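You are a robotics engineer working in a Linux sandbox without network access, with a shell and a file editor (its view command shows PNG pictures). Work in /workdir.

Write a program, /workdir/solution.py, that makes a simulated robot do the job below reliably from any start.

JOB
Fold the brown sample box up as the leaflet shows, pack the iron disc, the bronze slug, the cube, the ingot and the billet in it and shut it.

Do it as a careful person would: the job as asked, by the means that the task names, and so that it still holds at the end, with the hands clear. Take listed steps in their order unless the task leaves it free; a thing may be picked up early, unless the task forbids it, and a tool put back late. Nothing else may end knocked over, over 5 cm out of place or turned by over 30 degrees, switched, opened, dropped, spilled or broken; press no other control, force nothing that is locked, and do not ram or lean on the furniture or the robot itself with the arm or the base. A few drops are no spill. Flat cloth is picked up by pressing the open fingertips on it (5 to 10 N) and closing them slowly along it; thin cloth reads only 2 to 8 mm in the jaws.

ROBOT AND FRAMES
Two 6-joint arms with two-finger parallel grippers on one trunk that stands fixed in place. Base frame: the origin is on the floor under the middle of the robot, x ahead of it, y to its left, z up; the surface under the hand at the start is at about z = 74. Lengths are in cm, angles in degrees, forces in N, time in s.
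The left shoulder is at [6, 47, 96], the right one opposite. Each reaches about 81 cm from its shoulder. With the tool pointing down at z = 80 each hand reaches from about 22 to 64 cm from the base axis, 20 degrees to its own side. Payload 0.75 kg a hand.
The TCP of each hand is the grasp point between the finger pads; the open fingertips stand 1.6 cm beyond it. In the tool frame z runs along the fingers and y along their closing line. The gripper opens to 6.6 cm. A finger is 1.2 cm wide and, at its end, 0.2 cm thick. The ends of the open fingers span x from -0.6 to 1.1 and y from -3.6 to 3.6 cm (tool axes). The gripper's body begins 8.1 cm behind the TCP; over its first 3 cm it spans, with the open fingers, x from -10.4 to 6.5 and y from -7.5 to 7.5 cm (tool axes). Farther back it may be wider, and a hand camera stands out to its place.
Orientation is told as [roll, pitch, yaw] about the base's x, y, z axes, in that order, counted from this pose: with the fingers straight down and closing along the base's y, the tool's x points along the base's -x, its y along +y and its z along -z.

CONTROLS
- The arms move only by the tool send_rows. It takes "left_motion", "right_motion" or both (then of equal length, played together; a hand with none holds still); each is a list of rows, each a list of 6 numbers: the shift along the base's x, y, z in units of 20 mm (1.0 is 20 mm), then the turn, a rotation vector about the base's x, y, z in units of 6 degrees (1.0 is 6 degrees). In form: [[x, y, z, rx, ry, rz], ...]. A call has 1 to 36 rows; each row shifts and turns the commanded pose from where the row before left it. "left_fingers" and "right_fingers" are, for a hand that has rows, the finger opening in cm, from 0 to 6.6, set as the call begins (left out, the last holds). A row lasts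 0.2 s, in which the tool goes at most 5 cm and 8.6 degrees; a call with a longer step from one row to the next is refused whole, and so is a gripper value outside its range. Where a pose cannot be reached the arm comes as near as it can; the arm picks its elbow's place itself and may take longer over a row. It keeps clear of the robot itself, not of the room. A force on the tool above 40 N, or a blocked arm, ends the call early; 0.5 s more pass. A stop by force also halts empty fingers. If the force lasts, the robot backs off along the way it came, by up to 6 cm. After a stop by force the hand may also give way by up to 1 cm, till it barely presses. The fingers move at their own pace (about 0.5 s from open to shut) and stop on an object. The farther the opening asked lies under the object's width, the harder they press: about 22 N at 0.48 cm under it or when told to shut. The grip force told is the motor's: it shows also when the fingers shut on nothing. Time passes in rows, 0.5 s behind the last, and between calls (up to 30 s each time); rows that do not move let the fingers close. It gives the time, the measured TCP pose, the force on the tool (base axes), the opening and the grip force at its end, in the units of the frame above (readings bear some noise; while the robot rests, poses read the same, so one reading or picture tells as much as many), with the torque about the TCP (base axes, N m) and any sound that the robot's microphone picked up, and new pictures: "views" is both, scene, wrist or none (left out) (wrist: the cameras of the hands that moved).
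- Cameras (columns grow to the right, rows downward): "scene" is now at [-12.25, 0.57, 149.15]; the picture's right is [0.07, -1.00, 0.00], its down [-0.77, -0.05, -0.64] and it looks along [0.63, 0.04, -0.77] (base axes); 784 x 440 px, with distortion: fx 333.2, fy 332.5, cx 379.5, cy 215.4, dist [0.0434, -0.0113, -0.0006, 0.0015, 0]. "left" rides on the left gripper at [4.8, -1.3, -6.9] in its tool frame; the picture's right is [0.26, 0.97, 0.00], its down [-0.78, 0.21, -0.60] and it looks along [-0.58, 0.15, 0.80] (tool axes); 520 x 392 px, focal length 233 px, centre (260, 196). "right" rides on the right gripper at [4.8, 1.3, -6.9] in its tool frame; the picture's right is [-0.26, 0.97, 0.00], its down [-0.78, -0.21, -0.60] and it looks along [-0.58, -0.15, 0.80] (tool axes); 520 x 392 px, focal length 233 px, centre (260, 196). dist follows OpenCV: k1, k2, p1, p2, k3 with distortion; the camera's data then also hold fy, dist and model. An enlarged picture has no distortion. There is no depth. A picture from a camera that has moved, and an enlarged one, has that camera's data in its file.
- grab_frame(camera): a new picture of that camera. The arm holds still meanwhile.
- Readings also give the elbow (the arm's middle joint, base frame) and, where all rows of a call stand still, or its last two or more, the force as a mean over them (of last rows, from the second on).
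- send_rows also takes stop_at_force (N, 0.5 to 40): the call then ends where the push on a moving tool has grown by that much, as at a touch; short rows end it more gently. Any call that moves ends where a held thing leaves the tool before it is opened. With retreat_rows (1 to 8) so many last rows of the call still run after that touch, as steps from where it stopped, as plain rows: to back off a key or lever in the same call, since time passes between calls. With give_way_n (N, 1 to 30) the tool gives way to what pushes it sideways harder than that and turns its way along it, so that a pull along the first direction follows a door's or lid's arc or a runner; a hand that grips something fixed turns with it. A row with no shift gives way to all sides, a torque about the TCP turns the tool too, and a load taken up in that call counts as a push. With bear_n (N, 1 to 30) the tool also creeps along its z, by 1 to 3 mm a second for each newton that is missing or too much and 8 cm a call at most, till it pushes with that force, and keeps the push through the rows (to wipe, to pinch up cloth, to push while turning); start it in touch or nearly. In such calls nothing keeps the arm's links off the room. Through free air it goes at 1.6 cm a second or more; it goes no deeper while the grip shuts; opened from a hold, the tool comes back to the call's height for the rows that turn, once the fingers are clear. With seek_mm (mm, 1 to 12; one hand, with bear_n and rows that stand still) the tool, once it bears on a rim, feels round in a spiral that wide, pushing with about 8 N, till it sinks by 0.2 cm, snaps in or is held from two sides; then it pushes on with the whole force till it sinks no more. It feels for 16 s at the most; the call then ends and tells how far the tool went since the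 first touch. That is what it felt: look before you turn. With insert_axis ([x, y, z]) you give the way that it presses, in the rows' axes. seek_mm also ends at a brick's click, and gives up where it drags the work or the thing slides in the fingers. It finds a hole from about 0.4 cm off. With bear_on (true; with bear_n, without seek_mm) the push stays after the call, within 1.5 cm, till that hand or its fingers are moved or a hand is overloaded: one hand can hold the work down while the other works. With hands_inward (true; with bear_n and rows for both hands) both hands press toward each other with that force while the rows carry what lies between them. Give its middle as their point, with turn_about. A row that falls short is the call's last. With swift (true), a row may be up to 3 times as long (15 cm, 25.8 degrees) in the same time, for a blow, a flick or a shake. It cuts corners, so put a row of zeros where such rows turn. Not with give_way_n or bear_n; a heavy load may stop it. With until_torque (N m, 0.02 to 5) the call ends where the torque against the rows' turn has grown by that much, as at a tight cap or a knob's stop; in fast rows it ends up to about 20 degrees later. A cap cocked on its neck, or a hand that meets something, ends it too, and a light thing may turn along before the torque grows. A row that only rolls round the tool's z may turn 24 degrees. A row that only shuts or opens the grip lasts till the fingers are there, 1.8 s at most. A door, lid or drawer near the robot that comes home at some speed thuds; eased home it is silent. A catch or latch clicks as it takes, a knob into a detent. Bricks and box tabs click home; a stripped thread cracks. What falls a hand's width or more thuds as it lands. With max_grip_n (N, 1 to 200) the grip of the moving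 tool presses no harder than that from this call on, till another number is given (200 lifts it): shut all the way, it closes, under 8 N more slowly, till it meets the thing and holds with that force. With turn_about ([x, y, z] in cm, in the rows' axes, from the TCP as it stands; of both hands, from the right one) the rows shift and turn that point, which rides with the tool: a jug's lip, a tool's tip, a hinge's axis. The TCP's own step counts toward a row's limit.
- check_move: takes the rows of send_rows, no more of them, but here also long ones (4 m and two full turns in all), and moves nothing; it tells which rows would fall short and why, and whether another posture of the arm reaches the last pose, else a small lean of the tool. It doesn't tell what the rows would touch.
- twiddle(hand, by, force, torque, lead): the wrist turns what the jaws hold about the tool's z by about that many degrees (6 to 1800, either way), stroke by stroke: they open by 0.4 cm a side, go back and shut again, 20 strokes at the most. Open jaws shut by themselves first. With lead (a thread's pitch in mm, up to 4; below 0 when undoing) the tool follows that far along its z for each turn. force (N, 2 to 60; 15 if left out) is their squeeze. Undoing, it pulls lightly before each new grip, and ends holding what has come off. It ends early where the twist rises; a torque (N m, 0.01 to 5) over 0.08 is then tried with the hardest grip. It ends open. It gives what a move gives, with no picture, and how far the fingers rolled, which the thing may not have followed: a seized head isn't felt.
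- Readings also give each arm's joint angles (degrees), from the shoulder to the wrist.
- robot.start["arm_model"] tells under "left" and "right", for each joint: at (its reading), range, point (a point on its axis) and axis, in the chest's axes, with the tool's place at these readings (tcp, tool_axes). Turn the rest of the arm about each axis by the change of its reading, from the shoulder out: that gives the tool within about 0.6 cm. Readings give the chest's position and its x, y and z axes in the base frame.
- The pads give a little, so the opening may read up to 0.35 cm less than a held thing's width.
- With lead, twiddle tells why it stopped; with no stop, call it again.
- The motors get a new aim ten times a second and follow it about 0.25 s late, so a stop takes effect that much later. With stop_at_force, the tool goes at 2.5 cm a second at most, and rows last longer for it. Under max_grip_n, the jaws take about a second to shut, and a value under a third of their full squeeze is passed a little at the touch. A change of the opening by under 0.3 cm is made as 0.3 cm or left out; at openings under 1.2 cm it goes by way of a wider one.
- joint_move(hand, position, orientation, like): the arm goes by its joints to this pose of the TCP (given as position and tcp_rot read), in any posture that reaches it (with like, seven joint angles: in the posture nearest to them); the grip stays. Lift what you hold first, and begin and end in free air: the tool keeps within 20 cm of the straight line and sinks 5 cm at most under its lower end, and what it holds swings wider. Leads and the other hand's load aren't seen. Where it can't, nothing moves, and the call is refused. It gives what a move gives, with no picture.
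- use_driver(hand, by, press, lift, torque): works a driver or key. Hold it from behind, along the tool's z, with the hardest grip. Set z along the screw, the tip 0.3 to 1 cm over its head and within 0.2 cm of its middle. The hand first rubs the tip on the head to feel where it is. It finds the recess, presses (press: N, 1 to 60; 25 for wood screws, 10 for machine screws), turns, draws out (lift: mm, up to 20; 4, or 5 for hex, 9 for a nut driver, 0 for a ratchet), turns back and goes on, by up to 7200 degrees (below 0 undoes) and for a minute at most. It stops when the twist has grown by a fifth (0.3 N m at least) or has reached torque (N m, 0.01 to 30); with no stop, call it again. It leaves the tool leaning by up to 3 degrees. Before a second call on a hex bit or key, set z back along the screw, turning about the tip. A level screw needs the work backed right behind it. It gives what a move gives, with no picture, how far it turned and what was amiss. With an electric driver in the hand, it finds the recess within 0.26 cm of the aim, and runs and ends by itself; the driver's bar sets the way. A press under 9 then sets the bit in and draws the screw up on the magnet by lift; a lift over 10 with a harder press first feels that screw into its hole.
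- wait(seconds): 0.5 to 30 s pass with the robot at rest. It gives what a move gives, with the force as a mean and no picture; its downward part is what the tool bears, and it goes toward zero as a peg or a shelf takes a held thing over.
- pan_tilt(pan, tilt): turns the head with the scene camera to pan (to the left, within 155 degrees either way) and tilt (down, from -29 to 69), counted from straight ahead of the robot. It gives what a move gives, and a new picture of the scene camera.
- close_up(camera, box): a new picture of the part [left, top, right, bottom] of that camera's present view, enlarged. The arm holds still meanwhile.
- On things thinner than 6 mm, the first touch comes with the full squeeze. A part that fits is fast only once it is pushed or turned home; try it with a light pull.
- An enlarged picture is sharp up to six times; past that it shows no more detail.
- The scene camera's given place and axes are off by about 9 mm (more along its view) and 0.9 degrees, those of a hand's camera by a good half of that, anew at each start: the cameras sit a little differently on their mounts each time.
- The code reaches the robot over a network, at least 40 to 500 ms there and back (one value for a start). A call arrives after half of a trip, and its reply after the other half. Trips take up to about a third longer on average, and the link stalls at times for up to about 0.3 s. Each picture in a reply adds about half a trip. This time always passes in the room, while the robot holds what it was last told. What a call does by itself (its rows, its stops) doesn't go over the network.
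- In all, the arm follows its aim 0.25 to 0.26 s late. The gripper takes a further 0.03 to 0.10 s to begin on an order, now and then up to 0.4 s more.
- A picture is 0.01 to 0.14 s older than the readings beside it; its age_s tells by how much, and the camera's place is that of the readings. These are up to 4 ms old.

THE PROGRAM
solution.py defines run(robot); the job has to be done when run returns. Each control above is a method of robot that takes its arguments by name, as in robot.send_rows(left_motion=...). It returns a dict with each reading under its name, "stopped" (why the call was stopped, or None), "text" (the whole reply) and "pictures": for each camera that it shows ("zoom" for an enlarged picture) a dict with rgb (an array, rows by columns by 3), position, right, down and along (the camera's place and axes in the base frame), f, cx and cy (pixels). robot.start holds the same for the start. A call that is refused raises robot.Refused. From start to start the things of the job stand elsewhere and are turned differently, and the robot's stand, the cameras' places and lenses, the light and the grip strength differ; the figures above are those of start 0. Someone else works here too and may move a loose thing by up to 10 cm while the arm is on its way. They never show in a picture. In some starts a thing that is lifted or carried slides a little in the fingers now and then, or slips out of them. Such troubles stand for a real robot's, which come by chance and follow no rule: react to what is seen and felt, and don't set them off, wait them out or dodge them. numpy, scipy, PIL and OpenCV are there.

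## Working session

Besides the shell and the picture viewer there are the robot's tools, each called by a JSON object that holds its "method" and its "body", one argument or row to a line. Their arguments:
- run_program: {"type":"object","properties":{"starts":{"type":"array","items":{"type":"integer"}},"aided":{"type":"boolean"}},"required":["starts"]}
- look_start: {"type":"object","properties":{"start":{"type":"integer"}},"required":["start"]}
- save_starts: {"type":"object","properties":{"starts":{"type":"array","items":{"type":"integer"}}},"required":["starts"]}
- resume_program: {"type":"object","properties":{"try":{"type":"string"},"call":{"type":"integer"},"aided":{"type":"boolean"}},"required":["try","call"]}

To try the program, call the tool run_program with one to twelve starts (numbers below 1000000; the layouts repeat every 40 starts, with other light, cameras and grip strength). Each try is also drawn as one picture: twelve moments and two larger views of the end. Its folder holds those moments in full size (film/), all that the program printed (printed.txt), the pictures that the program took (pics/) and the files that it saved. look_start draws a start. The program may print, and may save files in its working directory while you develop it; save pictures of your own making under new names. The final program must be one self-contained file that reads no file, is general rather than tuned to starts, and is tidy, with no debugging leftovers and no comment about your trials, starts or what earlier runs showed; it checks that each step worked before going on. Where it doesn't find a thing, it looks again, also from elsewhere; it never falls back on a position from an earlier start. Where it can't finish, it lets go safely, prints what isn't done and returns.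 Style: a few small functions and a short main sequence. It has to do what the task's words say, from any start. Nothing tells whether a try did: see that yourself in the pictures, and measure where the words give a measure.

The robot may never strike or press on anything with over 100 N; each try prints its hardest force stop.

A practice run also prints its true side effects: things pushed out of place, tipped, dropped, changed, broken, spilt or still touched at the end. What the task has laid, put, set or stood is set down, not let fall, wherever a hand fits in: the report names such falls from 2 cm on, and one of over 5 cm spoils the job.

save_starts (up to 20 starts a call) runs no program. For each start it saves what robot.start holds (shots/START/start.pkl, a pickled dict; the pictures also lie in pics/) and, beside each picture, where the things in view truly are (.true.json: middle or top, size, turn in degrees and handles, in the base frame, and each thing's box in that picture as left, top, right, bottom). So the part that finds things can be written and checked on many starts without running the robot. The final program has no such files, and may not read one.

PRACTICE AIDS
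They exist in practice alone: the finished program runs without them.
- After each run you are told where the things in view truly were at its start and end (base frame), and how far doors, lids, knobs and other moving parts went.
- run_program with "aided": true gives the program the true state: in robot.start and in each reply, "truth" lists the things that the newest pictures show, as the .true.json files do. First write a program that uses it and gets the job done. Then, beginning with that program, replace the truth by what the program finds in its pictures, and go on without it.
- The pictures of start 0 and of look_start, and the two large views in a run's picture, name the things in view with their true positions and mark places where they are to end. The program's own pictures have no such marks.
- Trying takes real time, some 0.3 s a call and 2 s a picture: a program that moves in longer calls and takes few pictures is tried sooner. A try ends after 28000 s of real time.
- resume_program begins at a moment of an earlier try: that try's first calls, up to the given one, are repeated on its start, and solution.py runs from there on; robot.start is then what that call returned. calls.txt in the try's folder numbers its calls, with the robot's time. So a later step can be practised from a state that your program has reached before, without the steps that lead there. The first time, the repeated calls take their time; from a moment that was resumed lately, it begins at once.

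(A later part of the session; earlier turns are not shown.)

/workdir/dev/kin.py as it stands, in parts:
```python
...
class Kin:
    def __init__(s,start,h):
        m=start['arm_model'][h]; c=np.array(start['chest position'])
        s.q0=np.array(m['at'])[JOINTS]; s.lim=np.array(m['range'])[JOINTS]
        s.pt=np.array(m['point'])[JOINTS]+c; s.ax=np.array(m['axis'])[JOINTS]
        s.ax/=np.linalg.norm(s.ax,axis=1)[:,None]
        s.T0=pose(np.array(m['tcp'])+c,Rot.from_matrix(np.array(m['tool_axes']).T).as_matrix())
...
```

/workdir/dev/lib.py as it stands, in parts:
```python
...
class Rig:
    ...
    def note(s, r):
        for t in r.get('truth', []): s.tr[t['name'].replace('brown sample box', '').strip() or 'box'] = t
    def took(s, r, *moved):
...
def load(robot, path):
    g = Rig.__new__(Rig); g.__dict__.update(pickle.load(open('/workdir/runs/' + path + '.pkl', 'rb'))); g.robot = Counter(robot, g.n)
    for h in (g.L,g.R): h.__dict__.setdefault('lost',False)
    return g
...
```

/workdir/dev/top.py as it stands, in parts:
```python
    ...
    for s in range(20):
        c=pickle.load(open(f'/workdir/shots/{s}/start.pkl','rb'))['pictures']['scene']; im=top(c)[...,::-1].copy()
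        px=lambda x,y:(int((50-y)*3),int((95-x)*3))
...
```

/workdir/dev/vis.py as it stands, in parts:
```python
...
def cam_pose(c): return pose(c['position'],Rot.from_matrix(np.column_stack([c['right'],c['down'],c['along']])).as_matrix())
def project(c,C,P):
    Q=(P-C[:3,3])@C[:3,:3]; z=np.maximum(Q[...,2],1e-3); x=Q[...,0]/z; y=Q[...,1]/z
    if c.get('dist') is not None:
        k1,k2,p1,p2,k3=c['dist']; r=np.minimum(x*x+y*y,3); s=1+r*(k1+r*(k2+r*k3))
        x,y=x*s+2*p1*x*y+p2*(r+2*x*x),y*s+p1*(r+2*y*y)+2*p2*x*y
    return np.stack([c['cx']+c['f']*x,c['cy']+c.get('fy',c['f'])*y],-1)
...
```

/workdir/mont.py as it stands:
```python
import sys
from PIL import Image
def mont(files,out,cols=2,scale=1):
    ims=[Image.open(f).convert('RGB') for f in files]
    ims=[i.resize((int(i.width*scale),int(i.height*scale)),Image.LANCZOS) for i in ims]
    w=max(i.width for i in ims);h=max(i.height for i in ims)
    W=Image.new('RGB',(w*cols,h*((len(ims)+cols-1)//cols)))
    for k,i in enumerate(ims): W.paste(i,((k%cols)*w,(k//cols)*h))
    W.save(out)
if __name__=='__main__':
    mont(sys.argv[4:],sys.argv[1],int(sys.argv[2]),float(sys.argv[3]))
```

```bash
cd /workdir; ls runs/086_start0/pics/*zoom.png | tail -2; python mont.py pics/m.png 2 0.8 $(ls runs/086_start0/pics/*zoom.png | tail -2) start0/pics/000_scene.png shots/8/pics/000_scene.png 2>&1 | tail -1; ls shots/8 shots/8/pics; cat dev/vis.py dev/cal0.py
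```

```text
runs/086_start0/pics/605_zoom.png
runs/086_start0/pics/606_zoom.png
shots/8:
pics
start.pkl

shots/8/pics:
000_left.json
000_left.png
000_left.true.json
000_right.json
000_right.png
000_right.true.json
000_scene.json
000_scene.png
000_scene.true.json
import cv2
from kin import *
CARD=0.27
def mirror(pts): return pts+[(-x,y) for x,y in pts[::-1]]
HALF=[(3.35,-17.55),(3.5,-17.87),(6.6,-17.87),(6.75,-17.55),(8.57,-17.55),(8.82,-13.34),(8.82,-12.68),(9.2,-12.68),(9.2,-7.85),(9.45,-7.85),(9.45,-13.62),(12.43,-13.62),(13.43,-11.65),(13.43,-7.85),(13.63,-7.85),(13.63,7.85),(13.43,7.85),(13.43,11.05),(12.43,13.0),(9.45,13.0),(9.45,7.85),(9.12,7.85),(9.12,12.65),(8.75,12.65),(8.75,13.25),(9.4,13.4),(10.2,14.0),(11.1,15.0),(12.35,17.25),(12.35,25.75),(8.75,27.15),(8.75,27.87),(8.2,27.87),(7.05,31.5)]
OUTLINE=np.array(mirror(HALF))
SLOTS=[np.array([(a,-7.68),(a,-7.25),(b,-7.25),(b,-7.68)]) for a,b in((3.15,6.87),(-6.87,-3.15))]
def cam_pose(c): return pose(c['position'],Rot.from_matrix(np.column_stack([c['right'],c['down'],c['along']])).as_matrix())
def project(c,C,P):
    Q=(P-C[:3,3])@C[:3,:3]; z=np.maximum(Q[...,2],1e-3); x=Q[...,0]/z; y=Q[...,1]/z
    if c.get('dist') is not None:
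        k1,k2,p1,p2,k3=c['dist']; r=np.minimum(x*x+y*y,3); s=1+r*(k1+r*(k2+r*k3))
        x,y=x*s+2*p1*x*y+p2*(r+2*x*x),y*s+p1*(r+2*y*y)+2*p2*x*y
    return np.stack([c['cx']+c['f']*x,c['cy']+c.get('fy',c['f'])*y],-1)
def apply(T,P): return np.asarray(P)@T[:3,:3].T+T[:3,3]
def nudge(T,v): return T@pose(v[:3],Rot.from_rotvec(np.radians(v[3:6])).as_matrix())
def sample(img,uv):
    sh=uv.shape[:-1]; m=uv.reshape(-1,sh[-1],2).astype(np.float32)
    return cv2.remap(img,m,None,cv2.INTER_LINEAR,borderMode=cv2.BORDER_REPLICATE).reshape(sh+img.shape[2:])
def flat_edges(step=0.35):
    P=[];N=[];I=[]
    for k,poly in enumerate([OUTLINE]+SLOTS):
        for i,(a,b) in enumerate(zip(poly,np.roll(poly,-1,0))):
            L=np.linalg.norm(b-a); d=(b-a)/L
            if L<.6 or (9.1<abs(a[0])<9.5 and abs(d[0])<.01): continue
            n=int(L/step)
            for t in (np.arange(n)+.5)/n:
                if min(t,1-t)*L>.15: P.append(np.r_[a+(b-a)*t,CARD]); N.append([d[1],-d[0],0]); I.append(k*100+i)
    return np.array(P),np.array(N),np.array(I)
def fit_flat(c,C,ranges=(30,16,8,4,3),dbg=None):
    """C: camera pose in the box frame"""
    P0,N0,I0=flat_edges(); rgb=c['rgb'].astype(np.float32); h,w=rgb.shape[:2]
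    red=cv2.GaussianBlur(rgb[...,0],(0,0),.7)
    dark=cv2.morphologyEx((rgb.max(2)<55).astype(np.uint8),cv2.MORPH_OPEN,np.ones((7,7)))
    dark=cv2.dilate(dark,np.ones((9,9))).astype(np.float32)
    C0=C.copy(); x=np.zeros(6)
    for r in ranges:
        C=nudge(C0,x); uv=project(c,C,P0); z=(P0-C[:3,3])@C[:3,2]
        ok=(z>3)&(uv[:,0]>3)&(uv[:,0]<w-4)&(uv[:,1]>3)&(uv[:,1]<h-4)
        if r>5: ok&=I0<100
        P,N,uv,I=P0[ok],N0[ok],uv[ok],I0[ok]
        if len(P)<20: return None
        t=project(c,C,P+np.cross(N,[0,0,.05]))-uv; n=np.c_[t[:,1],-t[:,0]]; n/=np.linalg.norm(n,axis=1)[:,None]
        n*=np.sign(((project(c,C,P+.05*N)-uv)*n).sum(1))[:,None]
        s=np.arange(-r,r+.1,.5); pts=uv[:,None]+s[None,:,None]*n[:,None]
        pr=sample(red,pts); g=(pr[:,:-2]-pr[:,2:])*(sample(dark,pts)[:,1:-1]<.1)
        k=np.clip(g.argmax(1),1,g.shape[1]-2); i=np.arange(len(k)); a,b,cc=g[i,k-1],g[i,k],g[i,k+1]
        off=s[k+1]+.25*np.clip((a-cc)/np.minimum(a-2*b+cc,-1e-3),-1,1); good=(b>8)&(a>0)&(cc>0)
        tgt=uv+off[:,None]*n; P,n,tgt,I=P[good],n[good],tgt[good],I[good]
        f=lambda x:((project(c,nudge(C0,x),P)-tgt)*n).sum(1)
        for it in range(8):
            e=f(x); J=np.array([(f(x+d*1e-3)-e)/1e-3 for d in np.eye(6)]).T
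            wt=1/(1+(e/max(.5,r/2*.6**it))**2); H=J.T@(J*wt[:,None])+np.eye(6)*.05
            x=x-np.linalg.solve(H,J.T@(wt*e)+.05*x)
    C=nudge(C0,x); e=f(x)
    if dbg is not None:
        im=c['rgb'][...,::-1].copy()
        for p,ee in zip(project(c,C,P),e): cv2.circle(im,tuple(np.round(p).astype(int).tolist()),1,(255,0,0) if abs(ee)<1 else (0,0,255),-1)
        dbg.append(im)
    return C,np.linalg.inv(H),(np.abs(e)<1).sum(),np.median(np.abs(e)),e,I,P
from mot import *
from vis import *
from scipy.optimize import least_squares
def calibrate(g,h,B,poses):
    L=[]
    for T in poses:
        g.go(h,T,views='wrist'); c=g.r['pictures'][h.h]; C0=np.linalg.inv(B)@cam_pose(c); best=None
        for d in ([0,0],[3,0],[-3,0],[0,3],[0,-3]):
            f=fit_flat(c,nudge(C0,np.r_[0,0,0,d,0]))
            if f and (best is None or f[2]>best[2]): best=f
        print('view',best[2:4])
        L.append((h.q-h.offs,B@best[0],np.linalg.inv(read_pose(g.r,h.h))@cam_pose(c)))
    def res(x):
        o=[]
        for q,C,M in L:
            Tm=h.kin.fk(q+x[:6]); Tt=C@np.linalg.inv(nudge(M,x[6:12]))
            o.append(np.r_[Tt[:3,3]-Tm[:3,3],np.degrees(rotvec(Tt[:3,:3]@Tm[:3,:3].T))*.3])
        return np.r_[np.ravel(o),x*np.r_[[.04]*6,[.2]*3,[.15]*3]]
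    s=least_squares(res,np.zeros(12)); print(h.h,s.x,s.fun[:-12].std())
    h.offs=s.x[:6]; h.mount=nudge(L[0][2],s.x[6:]); h.qa=h.qa+h.offs; h.aim=h.kin.fk(h.qa)
```

View /workdir/pics/m.png

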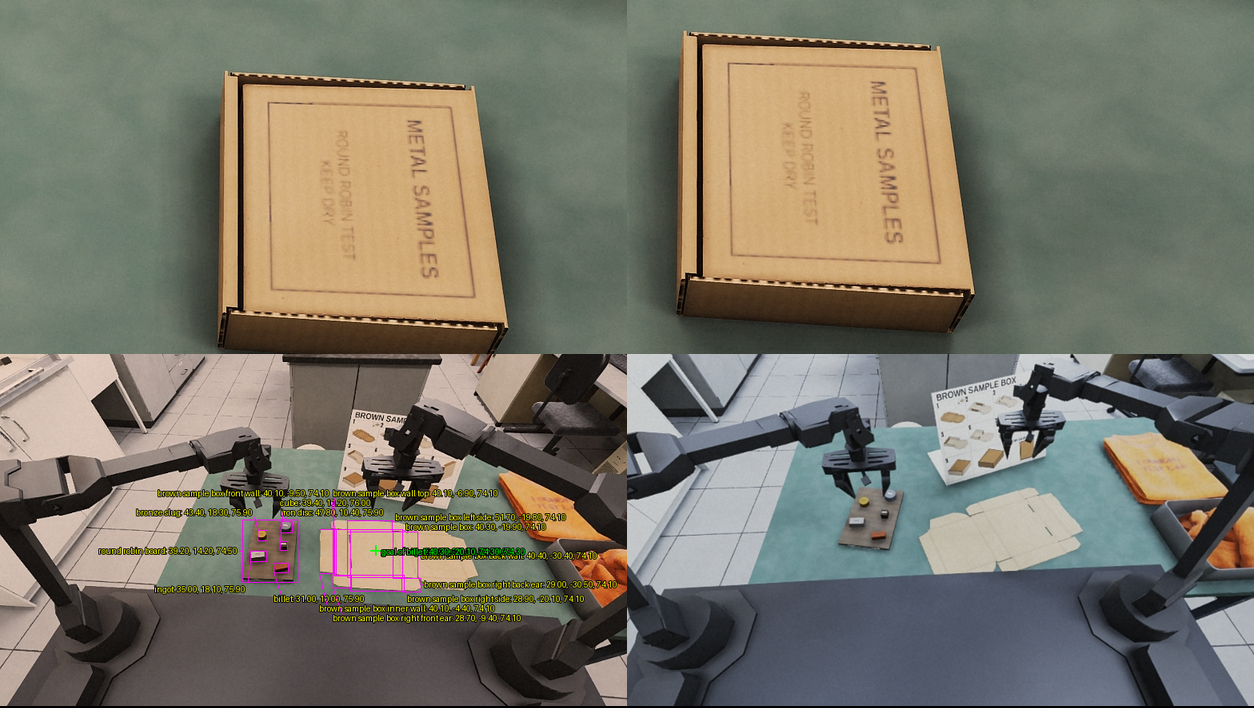

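```bash
cd /workdir; cat dev/top.py; python - <<'E'
import json,pickle,sys
sys.path.insert(0,'dev')
import numpy as np, cv2
from vis import project,cam_pose
ims=[]
for s in range(20):
    st=pickle.load(open(f'shots/{s}/start.pkl','rb')); c=st['pictures']['scene']
    T={t['name']:t for t in json.load(open(f'shots/{s}/pics/000_scene.true.json'))} if isinstance(json.load(open(f'shots/{s}/pics/000_scene.true.json')),list) else None
    if T is None:
        j=json.load(open(f'shots/{s}/pics/000_scene.true.json')); T={t['name']:t for t in j[list(j)[-1]]}
    b=T['brown sample box']; d=T['round robin board']
    print(s,b['centre'][:2],b['yaw'],'|',d['centre'][:2],d['yaw'],'|',c['position'],st['head pan, tilt'] if 'head pan, tilt' in st else '')
    xs=np.arange(85,15,-.4); ys=np.arange(62,-80,-.4); P=np.stack(np.broadcast_arrays(xs[:,None],ys[None],74.),-1)
    uv=project(c,cam_pose(c),P).astype(np.float32); im=cv2.remap(c['rgb'],uv,None,cv2.INTER_LINEAR)
    for x in (30,50,70): im[int((85-x)/.4),::6]=(255,0,0)
    for y in (40,0,-40): im[::6,int((62-y)/.4)]=(255,0,0)
    cv2.putText(im,str(s),(3,15),0,.6,(255,255,0),2); ims.append(im)
M=np.vstack([np.hstack(ims[i:i+4]) for i in range(0,20,4)]); cv2.imwrite('pics/m.png',M[...,::-1]); print(M.shape, list(st))
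E
```

```text
import sys,pickle,json,glob; sys.path.insert(0,'/workdir/dev')
from vis import *
def top(c,k=3,xr=(10,95),yr=(-80,50),z=74):
    ys=np.arange(yr[1],yr[0],-1/k); xs=np.arange(xr[1],xr[0],-1/k)
    P=np.stack([*np.meshgrid(xs,ys,indexing='ij'),np.full((len(xs),len(ys)),z)],-1)
    uv=project(c,cam_pose(c),P).astype(np.float32)
    return cv2.remap(c['rgb'],uv,None,cv2.INTER_LINEAR)
if __name__=='__main__':
    ims=[]
    for s in range(20):
        c=pickle.load(open(f'/workdir/shots/{s}/start.pkl','rb'))['pictures']['scene']; im=top(c)[...,::-1].copy()
        px=lambda x,y:(int((50-y)*3),int((95-x)*3))
        cv2.circle(im,px(6,47),76*3,(255,0,0),1); cv2.circle(im,px(42,-15),3,(0,0,255),-1); cv2.putText(im,str(s),(4,20),0,.7,(0,0,255),2)
        ims.append(im)
    cv2.imwrite('/workdir/pics/m.png',np.vstack([np.hstack(ims[i:i+4]) for i in range(0,20,4)]))
0 [40.3, -19.9] -179.0 | [39.2, 14.2] -89.0 | [-12.25   0.57 149.15] [3.8, 50.5]
1 [33.0, -28.0] 172.0 | [37.9, 9.2] -150.0 | [-12.05  -2.12 149.79] [-13.8, 46.4]
2 [36.2, -32.8] 165.0 | [50.2, 3.6] 126.0 | [-13.11  -4.46 149.63] [-30.5, 47.3]
3 [32.6, -16.5] -147.0 | [32.6, 18.7] -139.0 | [-12.62  -1.82 148.91] [-12.7, 52.1]
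4 [45.2, -17.6] 174.0 | [48.0, 18.0] 47.0 | [-13.09   2.11 148.46] [15.4, 55.4]
5 [41.2, -35.2] -153.0 | [45.1, 2.7] 144.0 | [-13.98  -4.2  148.49] [-32.0, 55.2]
6 [45.3, -25.9] 130.0 | [50.2, 5.3] -13.0 | [-12.71   0.29 148.57] [2.1, 54.6]
7 [40.4, -17.1] 157.0 | [48.7, 11.7] -127.0 | [-13.18  -1.32 148.18] [-10.0, 57.5]
8 [37.6, -32.4] 17.0 | [44.1, 14.7] -101.0 | [-12.76  -0.54 148.54] [-3.9, 54.9]
9 [50.8, -23.4] -172.0 | [50.1, 13.6] 40.0 | [-12.41   0.21 148.94] [1.4, 52.0]
10 [39.1, -37.9] -178.0 | [44.8, 4.2] -14.0 | [-12.25  -1.66 149.35] [-11.1, 49.2]
11 [42.5, -23.0] -173.0 | [52.5, 10.6] 15.0 | [-14.41  -2.74 147.44] [-23.5, 63.3]
12 [46.3, -18.5] -169.0 | [47.5, 20.6] 67.0 | [-12.45   1.29 149.  ] [8.9, 51.6]
13 [35.9, -29.3] 154.0 | [45.7, 2.9] -148.0 | [-13.99  -4.11 148.44] [-31.5, 55.5]Traceback (most recent call last):
  File "<stdin>", line 11, in <module>
KeyError: 'round robin board'
```

View /workdir/pics/m.png

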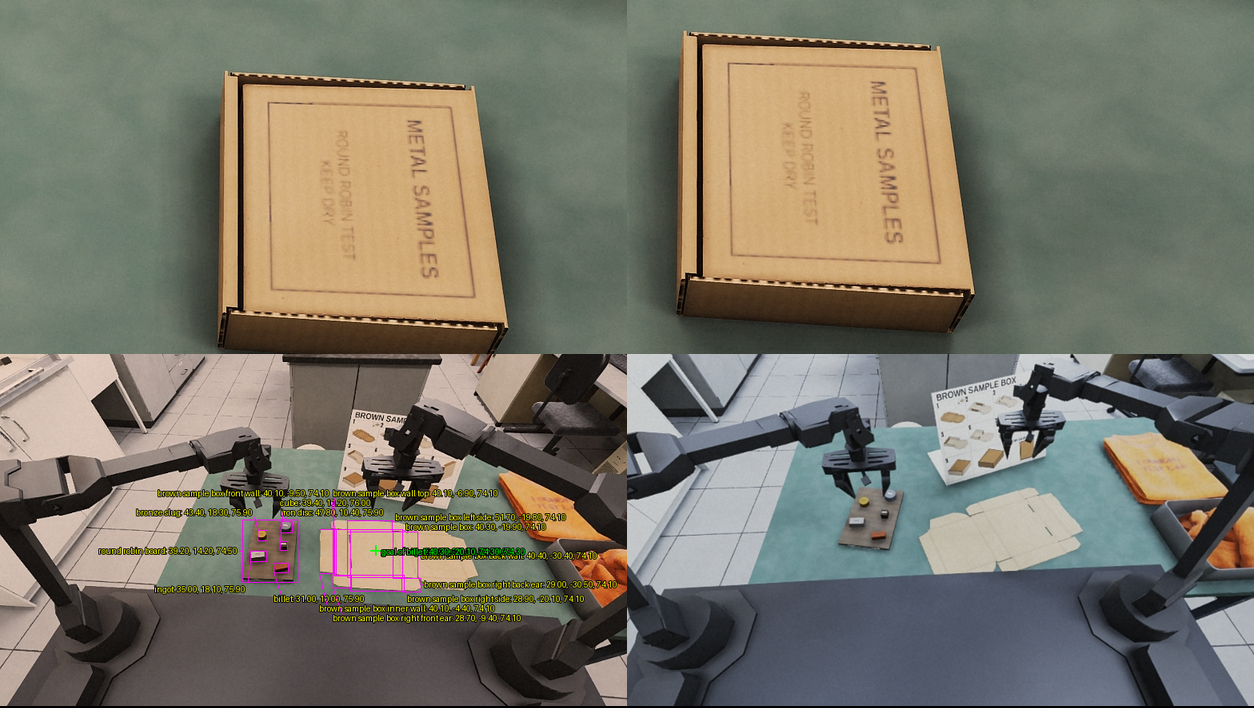

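```bash
cd /workdir; cat > dev/shots.py <<'E'
import json,pickle
def shot(s):
    st=pickle.load(open(f'/workdir/shots/{s}/start.pkl','rb')); T={}
    for cam in ('left','right','scene'):
        j=json.load(open(f'/workdir/shots/{s}/pics/000_{cam}.true.json'))
        T.update({t['name'].replace('brown sample box','').strip() or 'box':t for t in (j if isinstance(j,list) else j[list(j)[-1]])})
    return st,T
E
python - <<'E'
import sys
sys.path.insert(0,'dev')
import numpy as np, cv2
from vis import project,cam_pose
from shots import shot
ims=[]
for s in range(20):
    st,T=shot(s); c=st['pictures']['scene']
    b=T['box']; d=T.get('round robin board',{'centre':[0,0],'yaw':None})
    if s>13: print(s,b['centre'][:2],b['yaw'],'|',d['centre'][:2],d['yaw'],st['head pan, tilt'],st['chest position'])
    xs=np.arange(85,15,-.4); ys=np.arange(62,-80,-.4); P=np.stack(np.broadcast_arrays(xs[:,None],ys[None],74.),-1)
    uv=project(c,cam_pose(c),P).astype(np.float32); im=cv2.remap(c['rgb'],uv,None,cv2.INTER_LINEAR)
    for x in (30,50,70): im[int((85-x)/.4),::6]=(255,0,0)
    for y in (40,0,-40): im[::6,int((62-y)/.4)]=(255,0,0)
    cv2.putText(im,str(s),(3,15),0,.6,(255,255,0),2); ims.append(im)
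M=np.vstack([np.hstack(ims[i:i+4]) for i in range(0,20,4)]); cv2.imwrite('pics/m.png',M[...,::-1]); print(M.shape, list(st))
print([ (s,shot(s)[1]['box']['centre'][2],shot(s)[1]['box']['size']) for s in range(0,20,3)])
E
```

```text
14 [50.3, -27.8] 161.0 | [0, 0] None [-28.3, 42.1] [0.01, -0.0, 96.01]
15 [53.7, -26.9] 159.0 | [44.2, 3.7] 7.0 [8.3, 46.2] [-0.02, -0.0, 95.99]
16 [40.4, -30.1] 172.0 | [50.3, 4.3] 156.0 [-9.7, 55.8] [-0.01, -0.0, 95.98]
17 [40.6, -32.4] -164.0 | [43.4, 2.2] -120.0 [-26.0, 49.8] [0.01, -0.01, 96.01]
18 [35.9, -24.2] 161.0 | [41.0, 8.4] 86.0 [-15.9, 61.2] [0.0, 0.0, 96.02]
19 [43.5, -24.6] -156.0 | [39.2, 17.9] 177.0 [5.7, 53.8] [0.02, -0.01, 96.0]
(875, 1420, 3) ['stopped', 'text', 'time_s', 'left_position', 'left_tcp_rot', 'left_ft_force', 'left_torque', 'left_gripper_width', 'left_finger_force', 'left_joint angles', 'left_elbow', 'right_position', 'right_tcp_rot', 'right_ft_force', 'right_torque', 'right_gripper_width', 'right_finger_force', 'right_joint angles', 'right_elbow', 'chest position', 'chest axes', 'head pan, tilt', 'pictures', 'arm_model']
[(0, 74.1, [18.3, 16.3, 0.3]), (3, 74.1, [18.3, 16.3, 0.3]), (6, 74.1, [18.3, 16.3, 0.3]), (9, 74.1, [18.3, 16.3, 0.3]), (12, 74.1, [18.3, 16.3, 0.3]), (15, 74.1, [18.3, 16.3, 0.3]), (18, 74.1, [18.3, 16.3, 0.3])]
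```

View /workdir/pics/m.png

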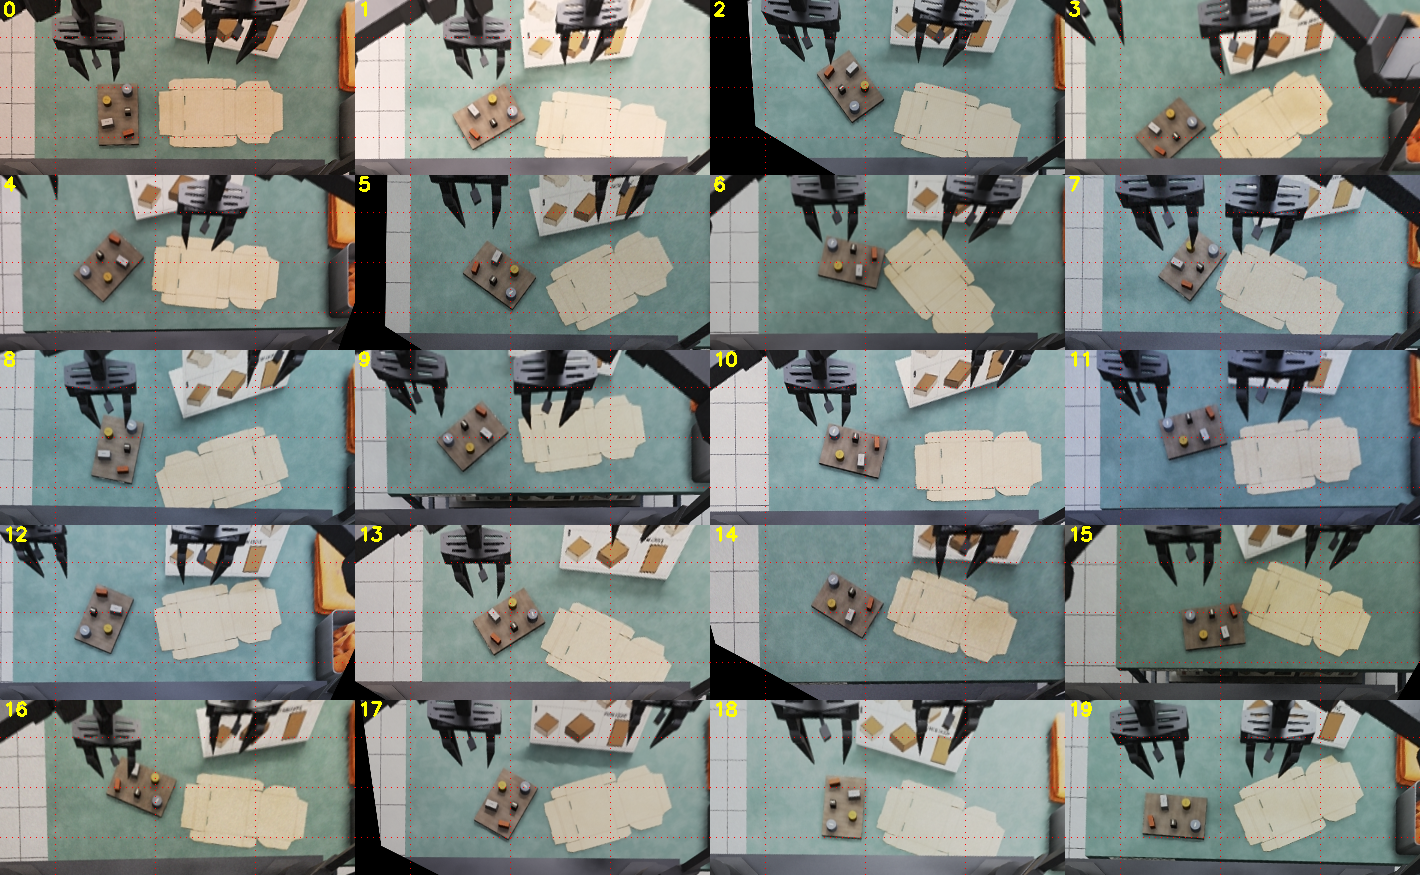

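```bash
cd /workdir && ls && wc -l dev/*.py
```

```text
dev
geo.py
mont.py
pics
rect.py
runs
shots
show_true.py
solution.py
start0
   22 dev/an1.py
   16 dev/an2.py
   27 dev/an3.py
   26 dev/an4.py
   24 dev/an5.py
  105 dev/arm.py
   20 dev/cal0.py
   34 dev/carve.py
   43 dev/kin.py
  169 dev/lib.py
   78 dev/mot.py
   53 dev/ops.py
  182 dev/ops2.py
  159 dev/ops3.py
   16 dev/plot.py
    7 dev/shots.py
   15 dev/top.py
   60 dev/vis.py
 1056 total
```

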